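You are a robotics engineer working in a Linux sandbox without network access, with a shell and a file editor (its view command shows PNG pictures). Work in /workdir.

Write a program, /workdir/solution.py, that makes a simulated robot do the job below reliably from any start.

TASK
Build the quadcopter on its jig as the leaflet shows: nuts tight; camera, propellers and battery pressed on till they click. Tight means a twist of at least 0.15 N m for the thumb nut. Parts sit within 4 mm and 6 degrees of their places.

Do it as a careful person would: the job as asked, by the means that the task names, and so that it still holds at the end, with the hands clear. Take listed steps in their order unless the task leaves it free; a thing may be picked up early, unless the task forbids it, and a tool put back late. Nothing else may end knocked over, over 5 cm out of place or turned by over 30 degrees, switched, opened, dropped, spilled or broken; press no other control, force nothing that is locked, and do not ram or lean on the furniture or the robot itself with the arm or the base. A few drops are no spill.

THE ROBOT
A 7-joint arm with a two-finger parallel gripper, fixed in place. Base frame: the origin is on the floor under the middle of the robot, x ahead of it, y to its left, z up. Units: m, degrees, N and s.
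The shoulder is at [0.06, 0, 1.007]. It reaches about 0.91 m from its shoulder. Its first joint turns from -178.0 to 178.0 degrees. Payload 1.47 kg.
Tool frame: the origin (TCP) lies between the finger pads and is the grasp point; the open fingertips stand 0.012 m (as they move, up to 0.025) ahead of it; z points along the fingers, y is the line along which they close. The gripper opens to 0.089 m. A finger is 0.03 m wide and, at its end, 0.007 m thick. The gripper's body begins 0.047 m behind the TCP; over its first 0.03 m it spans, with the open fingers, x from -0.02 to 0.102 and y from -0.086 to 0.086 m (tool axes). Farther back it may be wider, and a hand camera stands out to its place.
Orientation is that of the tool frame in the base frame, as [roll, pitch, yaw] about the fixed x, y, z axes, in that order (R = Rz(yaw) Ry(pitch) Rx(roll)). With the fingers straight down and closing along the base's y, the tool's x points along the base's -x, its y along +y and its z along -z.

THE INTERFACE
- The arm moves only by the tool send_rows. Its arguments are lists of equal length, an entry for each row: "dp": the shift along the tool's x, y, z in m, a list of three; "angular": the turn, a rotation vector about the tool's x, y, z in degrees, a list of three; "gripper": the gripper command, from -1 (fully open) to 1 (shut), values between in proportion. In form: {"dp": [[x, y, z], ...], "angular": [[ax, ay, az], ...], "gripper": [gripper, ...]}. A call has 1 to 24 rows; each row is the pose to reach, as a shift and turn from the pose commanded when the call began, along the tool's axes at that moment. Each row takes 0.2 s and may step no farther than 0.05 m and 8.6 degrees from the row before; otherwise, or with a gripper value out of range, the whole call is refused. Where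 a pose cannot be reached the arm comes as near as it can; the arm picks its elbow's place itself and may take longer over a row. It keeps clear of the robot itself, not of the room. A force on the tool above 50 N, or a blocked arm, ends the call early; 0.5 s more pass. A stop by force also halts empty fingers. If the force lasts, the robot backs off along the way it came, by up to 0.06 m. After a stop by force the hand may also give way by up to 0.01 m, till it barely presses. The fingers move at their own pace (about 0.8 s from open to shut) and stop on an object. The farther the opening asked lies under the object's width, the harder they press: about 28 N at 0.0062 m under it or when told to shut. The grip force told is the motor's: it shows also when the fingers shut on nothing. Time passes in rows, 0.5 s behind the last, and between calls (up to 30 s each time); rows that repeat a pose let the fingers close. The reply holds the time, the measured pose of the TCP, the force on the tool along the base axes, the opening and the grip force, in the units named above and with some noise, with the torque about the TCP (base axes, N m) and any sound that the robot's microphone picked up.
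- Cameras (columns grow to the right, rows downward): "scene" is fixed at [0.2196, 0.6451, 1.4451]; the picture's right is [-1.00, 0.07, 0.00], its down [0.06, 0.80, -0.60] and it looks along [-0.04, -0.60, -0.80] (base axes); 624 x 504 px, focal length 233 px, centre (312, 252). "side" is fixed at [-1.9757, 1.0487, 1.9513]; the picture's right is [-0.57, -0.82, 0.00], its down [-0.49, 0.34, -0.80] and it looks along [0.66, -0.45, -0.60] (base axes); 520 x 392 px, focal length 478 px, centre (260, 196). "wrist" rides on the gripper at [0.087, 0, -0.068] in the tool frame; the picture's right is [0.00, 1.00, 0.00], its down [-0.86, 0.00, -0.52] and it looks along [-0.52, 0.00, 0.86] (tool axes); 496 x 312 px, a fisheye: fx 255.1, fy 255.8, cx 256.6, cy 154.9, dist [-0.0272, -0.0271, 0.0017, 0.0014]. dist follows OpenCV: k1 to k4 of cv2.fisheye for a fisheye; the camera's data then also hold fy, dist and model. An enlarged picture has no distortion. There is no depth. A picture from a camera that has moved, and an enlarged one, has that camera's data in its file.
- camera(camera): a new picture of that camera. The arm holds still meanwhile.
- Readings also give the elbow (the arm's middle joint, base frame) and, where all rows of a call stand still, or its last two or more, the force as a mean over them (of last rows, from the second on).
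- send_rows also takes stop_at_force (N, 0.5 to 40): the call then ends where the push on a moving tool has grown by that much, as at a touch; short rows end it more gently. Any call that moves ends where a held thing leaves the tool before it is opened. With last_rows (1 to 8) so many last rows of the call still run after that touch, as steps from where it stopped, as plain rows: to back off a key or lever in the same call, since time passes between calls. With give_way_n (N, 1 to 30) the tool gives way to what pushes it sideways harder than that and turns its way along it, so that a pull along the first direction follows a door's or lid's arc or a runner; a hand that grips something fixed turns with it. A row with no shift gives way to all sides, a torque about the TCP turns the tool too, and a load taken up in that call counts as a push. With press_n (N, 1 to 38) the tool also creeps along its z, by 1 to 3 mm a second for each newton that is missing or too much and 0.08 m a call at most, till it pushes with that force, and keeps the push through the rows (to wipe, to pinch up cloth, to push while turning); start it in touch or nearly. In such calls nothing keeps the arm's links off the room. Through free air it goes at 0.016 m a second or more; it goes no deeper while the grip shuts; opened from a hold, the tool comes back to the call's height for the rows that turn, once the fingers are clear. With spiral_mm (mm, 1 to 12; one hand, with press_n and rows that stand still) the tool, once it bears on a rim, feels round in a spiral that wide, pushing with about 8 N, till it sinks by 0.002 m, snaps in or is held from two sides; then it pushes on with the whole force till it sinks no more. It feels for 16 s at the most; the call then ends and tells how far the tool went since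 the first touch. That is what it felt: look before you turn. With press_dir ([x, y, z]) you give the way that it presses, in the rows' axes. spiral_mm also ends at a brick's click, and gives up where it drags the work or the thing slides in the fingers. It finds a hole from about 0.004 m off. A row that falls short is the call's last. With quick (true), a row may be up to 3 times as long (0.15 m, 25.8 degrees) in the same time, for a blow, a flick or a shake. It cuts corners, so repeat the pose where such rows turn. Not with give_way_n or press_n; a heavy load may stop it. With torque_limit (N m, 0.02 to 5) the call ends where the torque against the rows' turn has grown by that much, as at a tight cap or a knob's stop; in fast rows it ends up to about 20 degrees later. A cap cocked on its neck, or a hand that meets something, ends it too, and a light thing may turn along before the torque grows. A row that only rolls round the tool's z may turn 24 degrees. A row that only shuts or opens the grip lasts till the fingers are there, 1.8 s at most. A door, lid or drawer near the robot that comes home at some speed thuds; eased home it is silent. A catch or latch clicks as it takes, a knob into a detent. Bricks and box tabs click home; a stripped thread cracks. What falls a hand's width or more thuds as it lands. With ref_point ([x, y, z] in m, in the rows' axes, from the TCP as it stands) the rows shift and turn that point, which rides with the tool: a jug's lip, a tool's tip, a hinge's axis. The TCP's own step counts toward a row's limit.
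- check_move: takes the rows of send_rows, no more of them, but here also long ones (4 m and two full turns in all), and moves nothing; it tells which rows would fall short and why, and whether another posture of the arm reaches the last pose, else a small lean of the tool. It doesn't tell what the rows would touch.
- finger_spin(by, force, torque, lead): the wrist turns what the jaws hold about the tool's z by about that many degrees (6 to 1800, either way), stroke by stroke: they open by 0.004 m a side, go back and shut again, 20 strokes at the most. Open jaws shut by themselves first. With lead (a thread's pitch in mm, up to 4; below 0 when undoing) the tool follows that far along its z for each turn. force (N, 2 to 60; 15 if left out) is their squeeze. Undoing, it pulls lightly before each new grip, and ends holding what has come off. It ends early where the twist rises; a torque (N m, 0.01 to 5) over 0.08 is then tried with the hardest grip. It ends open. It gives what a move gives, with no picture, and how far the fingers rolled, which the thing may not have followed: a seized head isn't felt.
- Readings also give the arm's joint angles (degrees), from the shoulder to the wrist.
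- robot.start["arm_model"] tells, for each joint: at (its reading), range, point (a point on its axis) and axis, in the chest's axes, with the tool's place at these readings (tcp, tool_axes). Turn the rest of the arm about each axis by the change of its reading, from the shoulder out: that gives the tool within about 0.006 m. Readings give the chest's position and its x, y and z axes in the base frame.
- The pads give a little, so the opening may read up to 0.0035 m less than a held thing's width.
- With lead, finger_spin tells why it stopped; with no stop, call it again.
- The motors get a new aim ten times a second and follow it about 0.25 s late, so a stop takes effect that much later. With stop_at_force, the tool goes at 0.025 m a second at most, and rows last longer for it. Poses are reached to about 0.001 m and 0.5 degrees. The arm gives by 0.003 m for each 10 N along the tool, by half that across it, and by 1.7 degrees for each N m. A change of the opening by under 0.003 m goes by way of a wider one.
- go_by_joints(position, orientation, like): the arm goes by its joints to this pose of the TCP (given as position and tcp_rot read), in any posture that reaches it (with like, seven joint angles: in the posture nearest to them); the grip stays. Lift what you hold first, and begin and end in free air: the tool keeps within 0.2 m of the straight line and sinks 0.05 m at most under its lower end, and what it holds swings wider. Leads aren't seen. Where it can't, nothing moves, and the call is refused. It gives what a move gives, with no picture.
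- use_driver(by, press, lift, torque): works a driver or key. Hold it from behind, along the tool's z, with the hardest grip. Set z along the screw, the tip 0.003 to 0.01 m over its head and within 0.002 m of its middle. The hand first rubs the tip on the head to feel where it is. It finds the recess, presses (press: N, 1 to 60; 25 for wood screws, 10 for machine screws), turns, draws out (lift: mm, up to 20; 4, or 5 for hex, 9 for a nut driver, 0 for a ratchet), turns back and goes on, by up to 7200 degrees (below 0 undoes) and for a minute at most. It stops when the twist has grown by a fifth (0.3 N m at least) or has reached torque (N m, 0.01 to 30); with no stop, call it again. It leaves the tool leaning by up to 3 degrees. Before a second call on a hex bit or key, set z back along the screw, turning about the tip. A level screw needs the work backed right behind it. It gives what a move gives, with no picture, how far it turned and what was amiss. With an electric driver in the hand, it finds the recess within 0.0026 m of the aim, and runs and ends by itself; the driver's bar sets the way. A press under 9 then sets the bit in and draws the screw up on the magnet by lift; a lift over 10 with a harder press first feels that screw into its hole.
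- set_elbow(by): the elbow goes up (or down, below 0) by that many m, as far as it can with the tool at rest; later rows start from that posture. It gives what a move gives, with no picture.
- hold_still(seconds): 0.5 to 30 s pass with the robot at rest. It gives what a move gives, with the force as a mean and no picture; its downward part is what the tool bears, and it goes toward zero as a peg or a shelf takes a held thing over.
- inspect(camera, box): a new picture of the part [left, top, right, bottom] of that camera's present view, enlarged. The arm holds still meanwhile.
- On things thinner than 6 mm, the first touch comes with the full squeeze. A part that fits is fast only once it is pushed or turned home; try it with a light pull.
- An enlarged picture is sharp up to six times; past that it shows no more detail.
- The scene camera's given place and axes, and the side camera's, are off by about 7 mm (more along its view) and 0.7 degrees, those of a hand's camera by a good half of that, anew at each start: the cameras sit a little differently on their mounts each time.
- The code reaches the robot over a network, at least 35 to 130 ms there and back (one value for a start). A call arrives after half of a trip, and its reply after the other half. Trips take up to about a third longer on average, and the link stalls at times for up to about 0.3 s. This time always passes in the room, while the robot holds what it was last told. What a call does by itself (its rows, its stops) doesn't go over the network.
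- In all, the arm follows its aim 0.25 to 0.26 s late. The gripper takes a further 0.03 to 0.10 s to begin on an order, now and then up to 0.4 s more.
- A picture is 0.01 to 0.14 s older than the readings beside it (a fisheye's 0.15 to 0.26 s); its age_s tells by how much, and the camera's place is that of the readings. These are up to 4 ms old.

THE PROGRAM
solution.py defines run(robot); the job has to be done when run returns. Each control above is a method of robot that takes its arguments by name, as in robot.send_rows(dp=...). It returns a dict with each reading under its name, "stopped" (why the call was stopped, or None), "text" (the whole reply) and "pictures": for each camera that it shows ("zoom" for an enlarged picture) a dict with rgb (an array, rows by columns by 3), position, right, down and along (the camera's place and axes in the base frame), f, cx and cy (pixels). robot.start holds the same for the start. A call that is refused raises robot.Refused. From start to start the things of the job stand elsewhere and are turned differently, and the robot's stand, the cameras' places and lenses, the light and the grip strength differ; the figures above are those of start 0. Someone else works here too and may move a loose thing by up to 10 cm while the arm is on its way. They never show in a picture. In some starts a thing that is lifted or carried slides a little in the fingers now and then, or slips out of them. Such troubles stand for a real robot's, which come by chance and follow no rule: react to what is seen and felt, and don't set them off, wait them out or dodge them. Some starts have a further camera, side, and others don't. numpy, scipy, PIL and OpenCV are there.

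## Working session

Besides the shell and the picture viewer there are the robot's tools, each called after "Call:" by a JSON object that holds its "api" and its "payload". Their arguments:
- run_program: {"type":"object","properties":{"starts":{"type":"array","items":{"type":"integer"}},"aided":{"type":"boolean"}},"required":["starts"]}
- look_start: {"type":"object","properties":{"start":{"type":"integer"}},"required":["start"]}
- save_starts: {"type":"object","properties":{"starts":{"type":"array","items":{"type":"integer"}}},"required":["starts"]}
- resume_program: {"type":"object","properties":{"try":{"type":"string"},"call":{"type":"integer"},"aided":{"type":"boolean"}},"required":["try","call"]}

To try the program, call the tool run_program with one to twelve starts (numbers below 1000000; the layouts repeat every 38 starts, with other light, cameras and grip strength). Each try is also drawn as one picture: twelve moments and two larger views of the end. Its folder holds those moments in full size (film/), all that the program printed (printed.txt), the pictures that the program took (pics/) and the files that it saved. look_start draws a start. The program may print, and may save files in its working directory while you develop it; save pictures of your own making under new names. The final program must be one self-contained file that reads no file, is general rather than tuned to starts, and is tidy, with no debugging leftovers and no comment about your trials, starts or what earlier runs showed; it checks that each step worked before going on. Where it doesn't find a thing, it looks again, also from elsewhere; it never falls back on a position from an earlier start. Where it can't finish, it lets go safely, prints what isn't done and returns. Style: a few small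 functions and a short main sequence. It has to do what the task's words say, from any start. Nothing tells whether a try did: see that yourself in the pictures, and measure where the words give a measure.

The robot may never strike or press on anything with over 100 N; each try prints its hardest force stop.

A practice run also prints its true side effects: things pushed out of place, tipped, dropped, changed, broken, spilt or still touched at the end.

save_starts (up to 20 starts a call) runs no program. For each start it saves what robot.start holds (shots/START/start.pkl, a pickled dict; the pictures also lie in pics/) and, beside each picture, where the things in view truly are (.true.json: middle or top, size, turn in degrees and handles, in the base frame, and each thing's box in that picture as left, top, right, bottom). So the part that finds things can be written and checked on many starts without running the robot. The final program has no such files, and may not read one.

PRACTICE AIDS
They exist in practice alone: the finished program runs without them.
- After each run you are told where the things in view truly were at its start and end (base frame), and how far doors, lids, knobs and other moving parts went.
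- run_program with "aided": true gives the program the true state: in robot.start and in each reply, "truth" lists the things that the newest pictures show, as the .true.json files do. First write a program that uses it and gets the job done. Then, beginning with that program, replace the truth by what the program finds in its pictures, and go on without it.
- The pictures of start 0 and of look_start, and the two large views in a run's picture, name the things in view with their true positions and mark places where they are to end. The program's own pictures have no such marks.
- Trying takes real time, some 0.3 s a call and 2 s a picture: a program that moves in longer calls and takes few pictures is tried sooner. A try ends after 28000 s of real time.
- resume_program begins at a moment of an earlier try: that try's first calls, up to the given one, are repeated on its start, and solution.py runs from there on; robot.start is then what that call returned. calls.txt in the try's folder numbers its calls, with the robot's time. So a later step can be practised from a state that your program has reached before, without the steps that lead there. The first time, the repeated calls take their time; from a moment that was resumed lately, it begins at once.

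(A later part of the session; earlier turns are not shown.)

```bash
cd /workdir && cat src/c_arm.py src/d_vision.py
```

```text
# ---------------------------------------------------------------- the arm and the room it has

SHOULDER = np.array([60.0, 0.0, 1007.0])
HAND_CAMERA = from_axes((0, 1, 0), (-0.856, 0, -0.517), (-0.517, 0, 0.856), (86.7, 0, -68.4))
FULL_OPEN = 89.0
NOTHING = np.zeros((0, 3))
# For both ends of a way: by what share the hand draws back toward the middle of the bench, and straightens up.
DRAW_BACKS = sorted(itertools.product([(0, 0), (0.15, 0), (0.15, 0.4), (0.3, 0), (0.3, 0.7), (0.6, 0), (0.6, 1), (1, 1)], repeat=2),
                    key=np.sum)


class Trouble(Exception):
    """A step did not work out."""


def tip_reach(opening):
    """How far the fingertips stand ahead of the TCP; they swing on 55 mm links."""
    return np.sqrt(55 ** 2 - (opening / 2 - 9) ** 2) - 30


def finger_boxes(opening):
    """The fingers and their links as (x0, x1, y0, y1, z0, z1) in the tool frame."""
    y, z = opening / 2, tip_reach(opening)
    one = [(-16, 16, y, y + 7, z - 15, z), (-16, 16, y, y + 13, z - 43, z - 15),
           (-20, 20, y, y + 19, z - 55, z - 43), (-20, 20, y, y + 38, -77, z - 55)]
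    return one + [(x0, x1, -y1, -y0, z0, z1) for x0, x1, y0, y1, z0, z1 in one]


BODY_BOXES = [(-22, 22, -60, 60, -77, -47), (-38, 38, -60, 60, -135, -77), (70, 103, -18, 18, -105, -55),
              (-70, -38, -22, 22, -135, -85), (-50, 50, -50, 50, -185, -135), (-75, 75, -75, 75, -300, -185)]


def box_points(boxes, step):
    """Points on the leading faces and the long edges of boxes."""
    points = []
    for x0, x1, y0, y1, z0, z1 in boxes:
        def span(a, b, gap):
            return np.linspace(a, b, int((b - a) / gap) + 2)
        points += itertools.product(span(x0, x1, step), span(y0, y1, step), [z1])
        points += itertools.product((x0, x1), (y0, y1), span(z0, z1, 2 * step))
    return np.array(points)


@functools.lru_cache(64)
def finger_points(opening):
    boxes = finger_boxes(opening)
    return np.vstack([box_points(boxes[::4], 3.6), box_points(boxes[1::4] + boxes[2::4] + boxes[3::4], 8)])


BODY_POINTS = np.vstack([box_points(BODY_BOXES[:4], 14), box_points(BODY_BOXES[4:], 80)])


def finger_solids(opening):
    return [Solid("hand", list(itertools.product(b[:2], b[2:4], b[4:]))) for b in finger_boxes(opening)]


def posture(T):
    """For tool poses, with the elbow up: whether they can be reached, the arm's stretch and its last joint."""
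    z = T[..., :3, 2]
    flange = T[..., :3, 3] - 246.8 * z - SHOULDER
    forearm = out = unit(flange * [1, 1, 0])
    for _ in range(4):
        ahead = unit(forearm - z * np.sum(forearm * z, -1, keepdims=True))
        wrist = flange - 76 * ahead
        stretch = np.linalg.norm(wrist, axis=-1)
        bend = np.arccos(np.clip((351.2 ** 2 + stretch ** 2 - 297.7 ** 2) / (702.4 * stretch), -1, 1))
        rise = (np.arcsin(wrist[..., 2] / stretch) - bend - 0.2225)[..., None]
        forearm = unit(wrist * [1, 1, 0]) * np.cos(rise) + UP * np.sin(rise)
    roll = np.degrees(np.arctan2(-np.sum(ahead * T[..., :3, 1], -1), np.sum(ahead * T[..., :3, 0], -1)))
    fine = (stretch < 640) & (stretch > 150) & (np.sum(forearm * z, -1) < 0.975) & (np.sum(ahead * out, -1) > 0.2)
    return fine, stretch, roll


def pointing_down(heading, lean=(0, 0, 0)):
    """The tool turned so that its camera stands out toward heading, then leaned by a rotation vector."""
    return pose(turn=lean) @ pose(turn=np.multiply.outer(heading, UP)) @ FLIP


def heading_and_lean(T):
    axis = np.cross(-UP, T[:3, 2])
    lean = unit(axis) * math.degrees(math.atan2(np.linalg.norm(axis), -T[2, 2]))
    return bearing((pose(turn=-lean) @ T)[:3, 0]), lean


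def between(A, B, step=45.0, extra_turn=0, turn_step=7.5):
    """Poses from A (left out) to B, near enough to each other to be rows."""
    (h0, lean0), (h1, lean1) = heading_and_lean(A), heading_and_lean(B)
    turn = wrap(h1 - h0) + extra_turn
    count = max(np.linalg.norm(B[:3, 3] - A[:3, 3]) / step, math.hypot(turn, np.linalg.norm(lean1 - lean0)) / turn_step)
    t = np.linspace(0, 1, int(count) + 2)[1:]
    poses = pointing_down(h0 + turn * t, lean0 + np.outer(t, lean1 - lean0))
    return list(shifted(poses, A[:3, 3] + np.outer(t, B[:3, 3] - A[:3, 3])))


class Relief:
    """The height of whatever stands in the room, on a millimetre grid that starts at the frame's origin."""

    def __init__(self, frame, heights):
        self.frame, self.heights, self.into = frame, heights, inv(frame)

    def cells(self, local):
        index = (local[..., :2] + 0.5).astype(np.int32)
        return tuple(np.clip(index[..., k], 0, self.heights.shape[k] - 1) for k in (0, 1))

    def with_things(self, things):
        heights = self.heights.copy()
        for thing in things:
            for area, top in solid_tops(thing.shape, (self.into @ thing.T).tobytes(), heights.shape):
                np.maximum(heights[area], top, out=heights[area])
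        return Relief(self.frame, heights)

    def widened(self, by):
        return Relief(self.frame, cv2.dilate(self.heights, cv2.getStructuringElement(cv2.MORPH_ELLIPSE, (2 * by + 1,) * 2)))

    def under(self, points):
        return self.heights[self.cells(carry(self.into, points))] + self.frame[2, 3]

    def gap(self, poses, points):
        """The least height of the points over the relief, for each pose."""
        placed = carry((self.into @ poses).astype(np.float32), points.astype(np.float32))
        return (placed[..., 2] - self.heights[self.cells(placed)]).min(-1)


class Room:
    """A relief with a narrow and a wide margin, and the middle of the bench top."""

    def __init__(self, relief, middle):
        self.near, self.wide, self.middle = relief.widened(1), relief.widened(10), middle

    def way_over(self, A, B, extra_turn, points):
        """Poses from A to B, lifted on ramps wherever the points would come too low; None if something tall is in the way."""
        poses = np.array([A, *between(A, B, 14, extra_turn, 2.5)])
        needs, every = np.maximum(9 - self.wide.gap(poses, points), 0), np.arange(len(poses))
        some = np.union1d(every[::3], every[-1:])
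        lifts = (needs - 7 * np.maximum(np.abs(some[:, None] - every) - 4, 0)).max(1)
        return list(shifted(poses[some], np.outer(lifts, UP))) if needs.max() < 80 else None


@functools.lru_cache(96)
def solid_tops(shape, placement, size):
    """The grid area and the top surface of each of a shape's solids."""
    T, tops = np.frombuffer(placement).reshape(4, 4), []
    for solid in shape.solids:
        corners, planes = carry(T, solid.corners), solid.planes @ inv(T)
        low, high = (np.clip(c[:2], 0, size).astype(int) for c in (corners.min(0), corners.max(0) + 2))
        x, y = np.ogrid[low[0]:high[0], low[1]:high[1]]
        top, bottom = corners[:, 2].max(), corners[:, 2].min()
        for a, b, c, d in planes:
            level = (0.3 * math.hypot(a, b) - d - a * x - b * y) / (c if abs(c) > 1e-6 else 1e-6)
            top, bottom = (np.minimum(top, level), bottom) if c > -1e-6 else (top, np.maximum(bottom, level))
        tops.append((np.s_[low[0]:high[0], low[1]:high[1]], np.where(top >= bottom, top, -999).astype(np.float32)))
    return tops


class Arm:
    """The robot's controls in millimetres and base-frame poses."""

    def __init__(self, robot):
        self.robot, self.lens = robot, robot.start["pictures"]["wrist"]
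        self.grip, self.clicked = -1.0, False
        self.note(robot.start)
        self.mount = inv(self.T) @ camera_pose(self.lens)

    def note(self, reply, aim=None):
        """Take in a reply. Readings scatter about the commanded pose, so that is followed by a running average."""
        self.reply = reply
        self.T = pose(np.array(reply["position"]) * 1000,
                      Rotation.from_euler("xyz", reply["tcp_rot"], degrees=True).as_rotvec(degrees=True))
        self.opening, self.force = reply["opening"] * 1000, np.array(reply["ft_force"])
        self.squeeze = reply["grip_force"]
        self.swivel, self.wrist, self.twist = reply["joint angles"][0], reply["joint angles"][6], reply["moment"][2]
        for sound in re.findall("snap|click|pop", " ".join(re.findall("heard: (.*)", reply["text"]))):
            self.clicked = sound != "pop"
        if aim is None or reply["stopped"] or distance(aim, self.T) > 2.5 or angle_between(aim, self.T) > 1.5:
            self.aim, self.doubt = self.T, 1.0
        elif aim is not self.aim:
            doubt = self.doubt + 0.08 + (distance(aim, self.aim) / 150) ** 2
            self.doubt, off = doubt / (1 + doubt), inv(aim) @ self.T
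            self.aim = aim @ pose(self.doubt * off[:3, 3], min(self.doubt, 0.5) * turn_of(off))
        return reply["stopped"]

    def rows(self, poses, **options):
        """Send up to 24 poses as rows, and tell why the call stopped early, if it did."""
        steps = inv(self.aim) @ np.array(poses)
        reply = self.robot.send_rows(dp=(steps[:, :3, 3] / 1000).round(6).tolist(), angular=turn_of(steps).round(4).tolist(),
                                     gripper=[self.grip] * len(steps), **options)
        return self.note(reply, poses[-1])

    def relax(self):
        """Give way to what pushes and twists the tool, by as much as the arm is bent by it."""
        if np.linalg.norm(self.force) > 2:
            self.line(shifted(turned(self.aim, 1.7 * self.twist), self.force / (6.7, 6.7, 3.3)))

    def roll(self, by, step, **options):
        """Turn about the fingers' axis, clockwise as seen along them."""
        angles = np.linspace(0, by, int(abs(by) / step) + 2)[1:]
        reply = self.robot.send_rows(dp=[[0, 0, 0]] * len(angles), angular=np.outer(angles, UP).round(3).tolist(),
                                     gripper=[self.grip] * len(angles), **options)
        return self.note(reply, None if options else self.aim @ at(yaw=by))

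    def follow(self, poses, rest=0, **options):
        poses = list(poses) + [poses[-1]] * rest
        while poses:
            poses = between(self.aim, poses[0], 48)[:-1] + poses
            stopped = self.rows(poses[:22], **options)
            miss = distance(self.T, poses[:22][-1])
            poses = poses[22:]
            if stopped or miss > 15:
                return stopped or "out of reach"
        return None

    def line(self, T, step=45.0, rest=0, **options):
        return self.follow(between(self.aim, T, step), rest, **options)

    def creep(self, T, stages=3, **options):
        """Go to a near pose in several calls, each of which takes out some of what the arm is off by."""
        for left in range(stages, 0, -1):
            stopped = self.line(shifted(T, (self.aim - T)[:3, 3] * (left - 1) / left), step=4, **options)
            if stopped:
                return stopped
        return None

    def aim_fingers(self, opening):
        self.grip = float(np.clip(1 - 2 * opening / FULL_OPEN, -1, 1))

    def fingers(self, opening):
        self.aim_fingers(opening)
        self.rows([self.aim] * 2)

    def route(self, goal, room, load=NOTHING, opening=None):
        """A low, free way to the goal, drawing back toward the middle of the bench if need be: its rise and its rest,
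        on which the fingers may go to a new opening. None without one."""
        fingers = [finger_points(round(width))[::2] for width in np.linspace(self.opening, opening or self.opening, 3)]
        before, after, points = (np.vstack([BODY_POINTS, load[::2], *some]) for some in (fingers[:1], fingers[2:], fingers))

        def drawn_back(T, inward, straighten):
            heading, lean = heading_and_lean(T)
            T = shifted(pointing_down(heading, lean * (1 - straighten)), T[:3, 3] + (room.middle - T[:3, 3]) * [inward, inward, 0])
            return shifted(T, UP * max(0, room.middle[2] + (40 if len(load) else 58) - carry(T, points)[:, 2].min()))

        for (first, last), extra in itertools.product(DRAW_BACKS, (0, -360, 360)):
            way = room.way_over(drawn_back(self.T, *first), drawn_back(goal, *last), extra, points)
            if way:
                rise, rest = between(self.T, way[0]), [T for pair in zip(way, [*way[1:], goal]) for T in between(*pair, 48, 0, 8)]
                fine, stretch, rolls = posture(np.array(rise + rest))
                rolls = np.unwrap(rolls, period=360)
                rolls += 360 * round((self.wrist - rolls[0]) / 360)
                if (np.abs(rolls).max() < max(186, abs(rolls[0]) + 3) and stretch.max() < 645
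                        and (fine | (stretch > 600))[2:].all()
                        and (not first[0] or room.near.gap(np.array(between(self.T, way[0], 6, 0, 2)), before).min() > -1)
                        and (not last[0] or room.near.gap(np.array(between(way[-1], goal, 6, 0, 2)), after).min() > -1)):
                    return rise, rest
        return None

    def travel(self, goal, room, load=NOTHING, opening=None):
        """Go to the goal over whatever is in the way; the fingers change their opening only once they are clear."""
        if abs(self.swivel) > (160 if len(load) else 135):
            self.line(shifted(self.T, 110 * UP))
            self.unfold(shifted(pointing_down(bearing(room.middle - SHOULDER)), room.middle + 330 * UP))
        way = self.route(goal, room, load, opening)
        if not way:
            raise Trouble("there is no free way for the arm")
        rise, rest = way
        if opening:
            if abs(opening - self.opening) > 3 and distance(rise[-1], self.T) > 2:
                self.follow(rise)
            self.aim_fingers(opening)
            rise = rise[-1:]
        stopped = self.follow(rise + rest, rest=2)
        if stopped:
            raise Trouble(f"the arm did not get to its goal: {stopped}")
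        elbow, wrist = np.array(self.reply["elbow"]) * 1000 - SHOULDER, carry(self.T, (0, 0, -247)) - SHOULDER
        if abs(np.cross(unit(wrist * [1, 1, 0]), elbow)[2]) > 110 and abs(posture(self.T)[2]) < 165:
            self.note(self.robot.set_elbow(by=0.3))
            self.line(goal, rest=2)

    def unfold(self, goal):
        """Go to a goal high over the bench, and take the posture with the elbow up there."""
        self.line(shifted(self.T, goal[:3, 3] - self.T[:3, 3]))
        like = [bearing(goal[:3, 3] - SHOULDER), -15, 0, 115, 0, 75, posture(goal)[2]]
        self.note(self.robot.go_by_joints(position=(goal[:3, 3] / 1000).tolist(), like=np.array(like).tolist(),
                                          orientation=Rotation.from_matrix(goal[:3, :3]).as_euler("xyz", degrees=True).tolist()))
        self.line(goal, rest=2)

    def picture(self, points):
        """An enlarged picture from the hand camera that takes in these points, as far as it sees them."""
        seen = carry(inv(self.T @ self.mount), points)
        seen = seen[:, :2] / np.maximum(seen[:, 2:], 10)
        middle, half = (seen.min(0) + seen.max(0)) / 2, np.ptp(seen, axis=0).max() / 2
        lens = self.lens
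        matrix = np.array([[lens["f"], 0, lens["cx"]], [0, lens["fy"], lens["cy"]], [0, 0, 1]])
        corners = middle + half * np.array([[[-1, -1], [-1, 1], [1, -1], [1, 1.0]]])
        u, v = cv2.fisheye.distortPoints(corners, matrix, np.array(lens["dist"]))[0].T
        rows, columns = lens["rgb"].shape[:2]
        box = np.clip([u[:2].max(), v[::2].max(), u[2:].min() + 1, v[1::2].min() + 1], 0, [columns, rows] * 2)
        return self.robot.inspect(camera="wrist", box=[int(b) for b in box])["pictures"]["zoom"]


# ---------------------------------------------------------------- seeing

HUES = {"red": (-23, 9, 0.35), "orange": (1, 8, 0.45), "gold": (15, 5, 0.4), "brass": (20, 11, 0.35),
        "yellow": (23, 7, 0.4), "green": (110, 24, 0.22), "teal": (148, 9, 0.4), "blue": (182, 11, 0.4),
        "purple": (235, 22, 0.2)}
UNSURE = 90
RANDOM = np.random.default_rng(0)


def ramp(x, zero, one):
    return np.clip((x - zero) / (one - zero), 0, 1)


def chroma(rgb):
    """Brightness, and the colour's place along blue to red and along purple to green."""
    r, g, b = np.moveaxis(rgb, -1, 0)
    value = (r + g + b) / 3
    return value, (r - b) / (value + 50), (g - (r + b) / 2) * 1.155 / (value + 50)


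def colour_planes(rgb):
    """How well each pixel fits each of the colours, from 0 to 255."""
    value, warm, green = chroma(rgb)
    strength, hue = np.hypot(warm, green), np.degrees(np.arctan2(green, warm))
    shade = 1 + 0.7 * ramp(value, 110, 30)
    plain = ramp(np.abs(green - 0.02), 0.14, 0.09)

    def band(low, high):
        return plain * ramp(warm / shade, low - 0.02, low + 0.02) * ramp(warm / shade, high + 0.02, high - 0.02)

    planes = {"any": value / 255,
              "table": band(-0.28, -0.112) * ramp(value, 20, 35),
              "tan": band(0.11, 0.27) * ramp(value, 25, 45),
              "black": np.maximum(band(-0.112, 0.13) * ramp(value, 125, 60), ramp(value, 25, 15) * ramp(strength, 0.4, 0.25)),
              "grey": band(-0.112, 0.06) * ramp(value, 30, 60),
              "white": band(-0.07, 0.125) * ramp(value, 60, 110),
              "steel": band(-0.12, 0.13),
              "navy": ramp(value, 100, 50) * ramp(warm, 0.05, -0.1)}
    for name, (middle, width, least) in HUES.items():
        planes[name] = ramp(np.abs(wrap(hue - middle)), width + 5, width - 2) * ramp(strength, least - 0.1, least + 0.1)
    return (np.array([planes[name] for name in COLOURS]) * 255).astype(np.uint8)


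def white_balance(picture):
    """The gains that give the bench top, which is the coolest of the large plain patches, its usual blue-grey."""
    rgb = cv2.GaussianBlur(picture["rgb"], (0, 0), 1.2).reshape(-1, 3).astype(np.float32)
    value, warm, green = chroma(rgb)
    top = plain = (warm > -0.42) & (np.abs(green - 0.02) < 0.12) & (value > 60) & (value < 170)
    if plain.sum() < 200:
        return np.ones(3, np.float32)
    for share in 5, 50, 50, 50, 50, 50:
        top = plain & (np.abs(warm - np.percentile(warm[top], share, method="nearest")) < 0.06)
    gains = np.array([0.86, 1.02, 1.12], np.float32) / np.median(rgb[top] / value[top, None], axis=0)
    return gains / gains.mean()


class View:
    """A picture without distortion, and where it was taken from."""

    def __init__(self, picture, T, gains):
        self.T, self.gains, self.f, self.centre = T, gains, picture["f"], np.array([picture["cx"], picture["cy"]]) - 0.5
        rgb = cv2.GaussianBlur(picture["rgb"].astype(np.float32), (0, 0), 0.7) * gains
        self.planes = colour_planes(rgb)
        self.rgb = np.clip(rgb + 0.5, 0, 255).astype(np.uint8)
        self.size = np.array(self.rgb.shape[1::-1])
        self.hidden = np.pad(np.zeros(self.size[::-1] - 4, bool), 2, constant_values=True)
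        self.eye, self.in_front, self.claims = self.T[:3, 3], [], {}

    def project(self, points, T=np.eye(4)):
        seen = carry((inv(self.T) @ T).astype(np.asarray(points).dtype), points)
        return seen[..., :2] * (self.f / np.maximum(seen[..., 2:], 5)) + self.centre.astype(seen.dtype)

    def rays(self, pixels):
        return unit(np.column_stack([(pixels - self.centre) / self.f, np.ones(len(pixels))])) @ self.T[:3, :3].T

    def cells(self, pixels):
        x, y = np.moveaxis((pixels + 0.5).astype(np.int32), -1, 0)
        return np.clip(y, 0, self.size[1] - 1), np.clip(x, 0, self.size[0] - 1)

    def shows(self, points):
        return ~self.hidden[self.cells(self.project(points))]

    def mask(self, solids, T, grow=2):
        mask = np.zeros(self.size[::-1], np.uint8)
        for solid in solids:
            hull = cv2.convexHull(np.clip(self.project(solid.corners, T), -9999, 9999).round().astype(np.int32))
            cv2.fillConvexPoly(mask, hull, 1)
        return cv2.dilate(mask, np.ones((2 * grow + 1,) * 2, np.uint8)) > 0

    def claim(self, thing):
        """The pixels that this thing accounts for."""
        key = thing.kind.name, thing.T.tobytes()
        if key not in self.claims:
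            self.claims[key] = False
            if self.shows(thing.skin).any():
                for colour in {s.colour for s in thing.shape.solids} - {"any", "tan", thing.kind.ground}:
                    solids = [s for s in thing.shape.solids if s.colour == colour]
                    self.claims[key] |= self.mask(solids, thing.T, 3) & (self.planes[COLOURS.index(colour)] > 25)
        return self.claims[key]

    def unexplained(self, things):
        """The colour planes, with what is hidden or belongs to these things marked as unsure."""
        taken = self.hidden.copy()
        for thing in things:
            taken |= self.claim(thing)
        planes = self.planes.copy()
        np.copyto(planes[1:], UNSURE, where=taken)
        return planes


def likeness(shape, poses, view, planes, count=96):
    """For each pose, how well the shape's colour borders agree with the picture, from 0 to 1."""
    eyes = np.einsum("nji,nj->ni", poses[:, :3, :3], view.eye - poses[:, :3, 3])
    ways = shape.pairs_from(eyes)
    y, x = view.cells(view.project(shape.pairs[ways, :, :count].reshape(len(poses), -1, 3), poses))
    cell = (y * view.size[0] + x).reshape(len(poses), 2, count)
    fit = planes.ravel()[cell + shape.pair_colours[ways, None, :count] * planes[0].size] / np.float32(255)
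    value = planes.ravel()[cell].astype(np.float32)
    contrast = np.minimum(np.abs(value[:, 0] - value[:, 1]) * 4 / (value[:, 0] + 30), 1)
    return np.mean(fit[:, 0] * (0.25 + 0.75 * np.maximum(1 - fit[:, 1], 0.8 * contrast)), 1)


def jiggled(poses, middle, eye, size, free):
    """Poses shaken about the shape's middle, most of all along the line of sight."""
    count, centres = len(poses), carry(poses, middle)
    size = size * RANDOM.uniform(0.2, 1.3, (count, 1))
    shift = RANDOM.normal(size=(count, 3)) * size * [1, 1, 0]
    shift += unit(centres - eye) * RANDOM.normal(size=(count, 1)) * size * free[0]
    turn = RANDOM.normal(size=(count, 3)) * size * free[1:]
    return pose(centres + shift, turn) @ shifted(poses, -centres)


def climb(score, T, middle, eye, size, free, rounds=9):
    """The best pose near T by a shrinking random search, and its score."""
    poses = T[None]
    for k in range(rounds):
        trial = jiggled(poses[RANDOM.integers(len(poses), size=160)], middle, eye, size * 0.8 ** k, free)
        poses = np.concatenate([poses, trial])
        scores = score(poses)
        order = np.argsort(-scores)[:8]
        poses = poses[order]
    return poses[0], scores[order[0]]


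def find_edges(shape, T, view, reach, others):
    """Where the picture's edges lie beside the shape's: points, image normals, offsets in pixels and weights."""
    k, out, inside, outside = shape.outline(carry(inv(T), view.eye))
    points = carry(T, shape.points[k])
    seen = view.shows(points)
    for solids, frame in others:
        to = carry(inv(frame), points) - carry(inv(frame), view.eye)
        seen &= first_hit(solids, carry(inv(frame), view.eye), unit(to))[0] > np.linalg.norm(to, axis=1) - 1.5
    k, out, inside, outside, points = k[seen], out[seen], inside[seen], outside[seen], points[seen]
    if not len(k):
        return points, np.zeros((0, 2)), np.zeros(0), np.zeros(0)
    pixels = view.project(points)
    normals = unit(view.project(shape.points[k] + 0.1 * shape.along[k], T) - pixels)[:, ::-1] * [1, -1]
    normals *= np.sign(np.sum(normals * (view.project(shape.points[k] + 0.1 * out, T) - pixels), 1))[:, None]
    steps = np.arange(-reach - 4, reach + 5)
    line = (pixels[:, None] + steps[:, None] * normals[:, None]).astype(np.float32)
    rgb = cv2.remap(view.rgb.astype(np.float32), line, None, cv2.INTER_LINEAR, borderMode=cv2.BORDER_REPLICATE)
    slope = np.linalg.norm(rgb[:, 4:-2] - rgb[:, 2:-4], axis=2)
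    before, here, after = slope[:, :-2], slope[:, 1:-1], slope[:, 2:]
    fit = view.planes[(inside[:, None], *view.cells(line))] / 255
    inner, outer = (fit[:, :-8] + fit[:, 1:-7] + fit[:, 2:-6]) / 3, (fit[:, 8:] + fit[:, 7:-1]) / 2
    strength = here / (rgb[:, 4:-4].mean(2) + 30) * (here >= before) * (here > after)
    merit = np.sqrt(ramp(strength, 0.03, 0.5)) * (0.1 + 0.9 * inner) * (1 - 0.5 * outer * (inside != outside)[:, None])
    best = np.arange(len(k)), np.argmax(merit * np.exp(-(steps[4:-4] / (reach + 1)) ** 2), 1)
    a, b, c = before[best], here[best], after[best]
    offsets = steps[4:-4][best[1]] + np.clip(0.5 * (a - c) / np.minimum(a - 2 * b + c, -1e-6), -1, 1)
    return points, normals, offsets, merit[best] * np.where(inside == outside, 0.5, 1)


def refine(shape, T, views, spread, others=(), prior=None, pivot=None, reaches=(10, 7, 5, 3, 2, 2), mount=1e-4):
    """Fit the pose to the edges in the views, and tell what share of the edges was found.

    It may stray from the prior by about spread (shifts and turns, in the pivot's axes). With a mount of some
    millimetres, the camera's place on the hand is fitted too and the views are moved with it."""
    prior = T if prior is None else prior
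    pivot = at(*carry(T, shape.middle)) if pivot is None else pivot
    nudges = pose(np.eye(6)[:, :3] * 1e-3, np.eye(6)[:, 3:] * 1e-3)
    firmness = np.diag(1 / np.array([*spread, *[mount] * 3, *[mount / 5] * 3]) ** 2)
    for reach in reaches:
        rows = []
        for view in views:
            points, normals, offset, merit = find_edges(shape, T, view, reach, [*others, *view.in_front])
            moves = np.concatenate([pivot @ nudges @ inv(pivot), view.T @ inv(nudges) @ inv(view.T)])
            slopes = np.sum((view.project(points, moves) - view.project(points)) * normals, 2).T * 1e3
            error = 0.4 + 0.08 * view.f / np.linalg.norm(pivot[:3, 3] - view.eye)
            rows.append((slopes, offset, merit, merit * 60 / max(len(merit), 100) / error ** 2))
        J, offset, merit, weight = (np.concatenate(column) for column in zip(*rows))
        drift = inv(pivot) @ T @ inv(prior) @ pivot
        drift, step = np.concatenate([drift[:3, 3], turn_of(drift), np.zeros(6)]), np.zeros(12)
        for _ in range(6):
            trust = weight / (1 + ((offset - J @ step) / (0.35 * reach)) ** 2) ** 2
            step = np.linalg.solve(J.T @ (J * trust[:, None]) + firmness + np.eye(12) * 0.02,
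                                   J.T @ (trust * offset) - firmness @ drift)
        T = pivot @ pose(step[:3], step[3:6]) @ inv(pivot) @ T
        for view in views if mount > 0.1 else ():
            view.T[:] = view.T @ pose(step[6:9], step[9:])
    found = (np.abs(offset - J @ step) < 1.8) * np.minimum(merit * 5, 1)
    return T, found.sum() / max(len(found), 20)


def guesses(kind, view, pixels, ground, count):
    """Random resting poses that put a point of the kind's key colour on one of the pixels."""
    solids = [s for s in kind.shape.solids if s.colour == kind.key]
    ends = np.vstack([s.corners[RANDOM.integers(len(s.corners), size=(40, 2))] for s in solids])
    ends = ends[RANDOM.integers(len(ends), size=count)]
    marks = ends[:, 0] + (ends[:, 1] - ends[:, 0]) * RANDOM.random((count, 1))
    rests = np.array([shifted(R, -UP * carry(R, kind.shape.corners)[:, 2].min()) for R in kind.rests])
    loose = RANDOM.random((count, 1)) ** 2 * kind.loose
    poses = (pose(turn=RANDOM.normal(size=(count, 3)) * loose * [18, 18, 0])
             @ pose(turn=np.outer(RANDOM.uniform(0, 360, count), UP)) @ rests[RANDOM.integers(len(rests), size=count)])
    marks = carry(poses, marks[:, None])[:, 0]
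    rays, spots = view.rays(pixels[RANDOM.integers(len(pixels), size=count)]), view.eye[None]
    for _ in range(2):
        height = ground(spots) + np.maximum(marks[:, 2], 0) + 12 * loose[:, 0]
        spots = view.eye + rays * ((height - view.eye[2]) / np.minimum(rays[:, 2], -0.1))[:, None]
    return shifted(poses, spots - marks)


def distinct(kind, poses, scores, count):
    """The best poses that differ from each other, with their scores."""
    order = np.argsort(-scores)[:12 * count]
    poses, scores = poses[order], scores[order]
    marks = carry(poses[:, None] @ kind.twins[::max(len(kind.twins) // 6, 1)], np.array([kind.shape.low, kind.shape.high]))
    chosen, free = [], np.ones(len(poses), bool)
    while free.any() and len(chosen) < count:
        chosen.append(np.argmax(free))
        free &= np.linalg.norm(marks - marks[chosen[-1], 0], axis=3).max(2).min(1) > 0.3 * kind.shape.radius
    return poses[chosen], scores[chosen]


def best_guesses(kind, view, planes, pixels, ground, count):
    """A few different poses that fit these pixels best, with their scores."""
    def score(poses, samples):
        return np.concatenate([likeness(kind.shape, poses[k:k + 2000], view, planes, samples)
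                               for k in range(0, len(poses), 2000)]) - kind.unrest(poses)

    poses = guesses(kind, view, pixels, ground, count)
    poses = poses[np.argsort(-score(poses, 16))[:count // 8]]
    poses, scores = distinct(kind, poses, score(poses, 48), 48)
    free = (1, 2, 2, 2) if kind.loose else (4, 0, 0, 0.6)
    for size in (4, 3, 2.5, 2, 1.5):
        trials = np.concatenate([poses, jiggled(np.tile(poses, (24, 1, 1)), kind.shape.middle, view.eye, size, free)])
        scores = score(trials, 48).reshape(25, -1)
        poses = trials[np.argmax(scores, 0) * len(poses) + np.arange(len(poses))]
    return list(zip(*distinct(kind, poses, score(poses, 96), 4)[::-1]))


def key_pixels(kind, planes, most=1e9):
    """The pixels in patches of the kind's key colour; large patches are thinned out to this many."""
    mask = cv2.morphologyEx((planes[COLOURS.index(kind.key)] > 140).astype(np.uint8), cv2.MORPH_OPEN, np.ones((2, 2)))
    _, labels, stats, _ = cv2.connectedComponentsWithStats(mask)
    return np.argwhere(mask * RANDOM.random(mask.shape) > np.maximum(1 - most / stats[labels, 4], 0))[:, ::-1]
```

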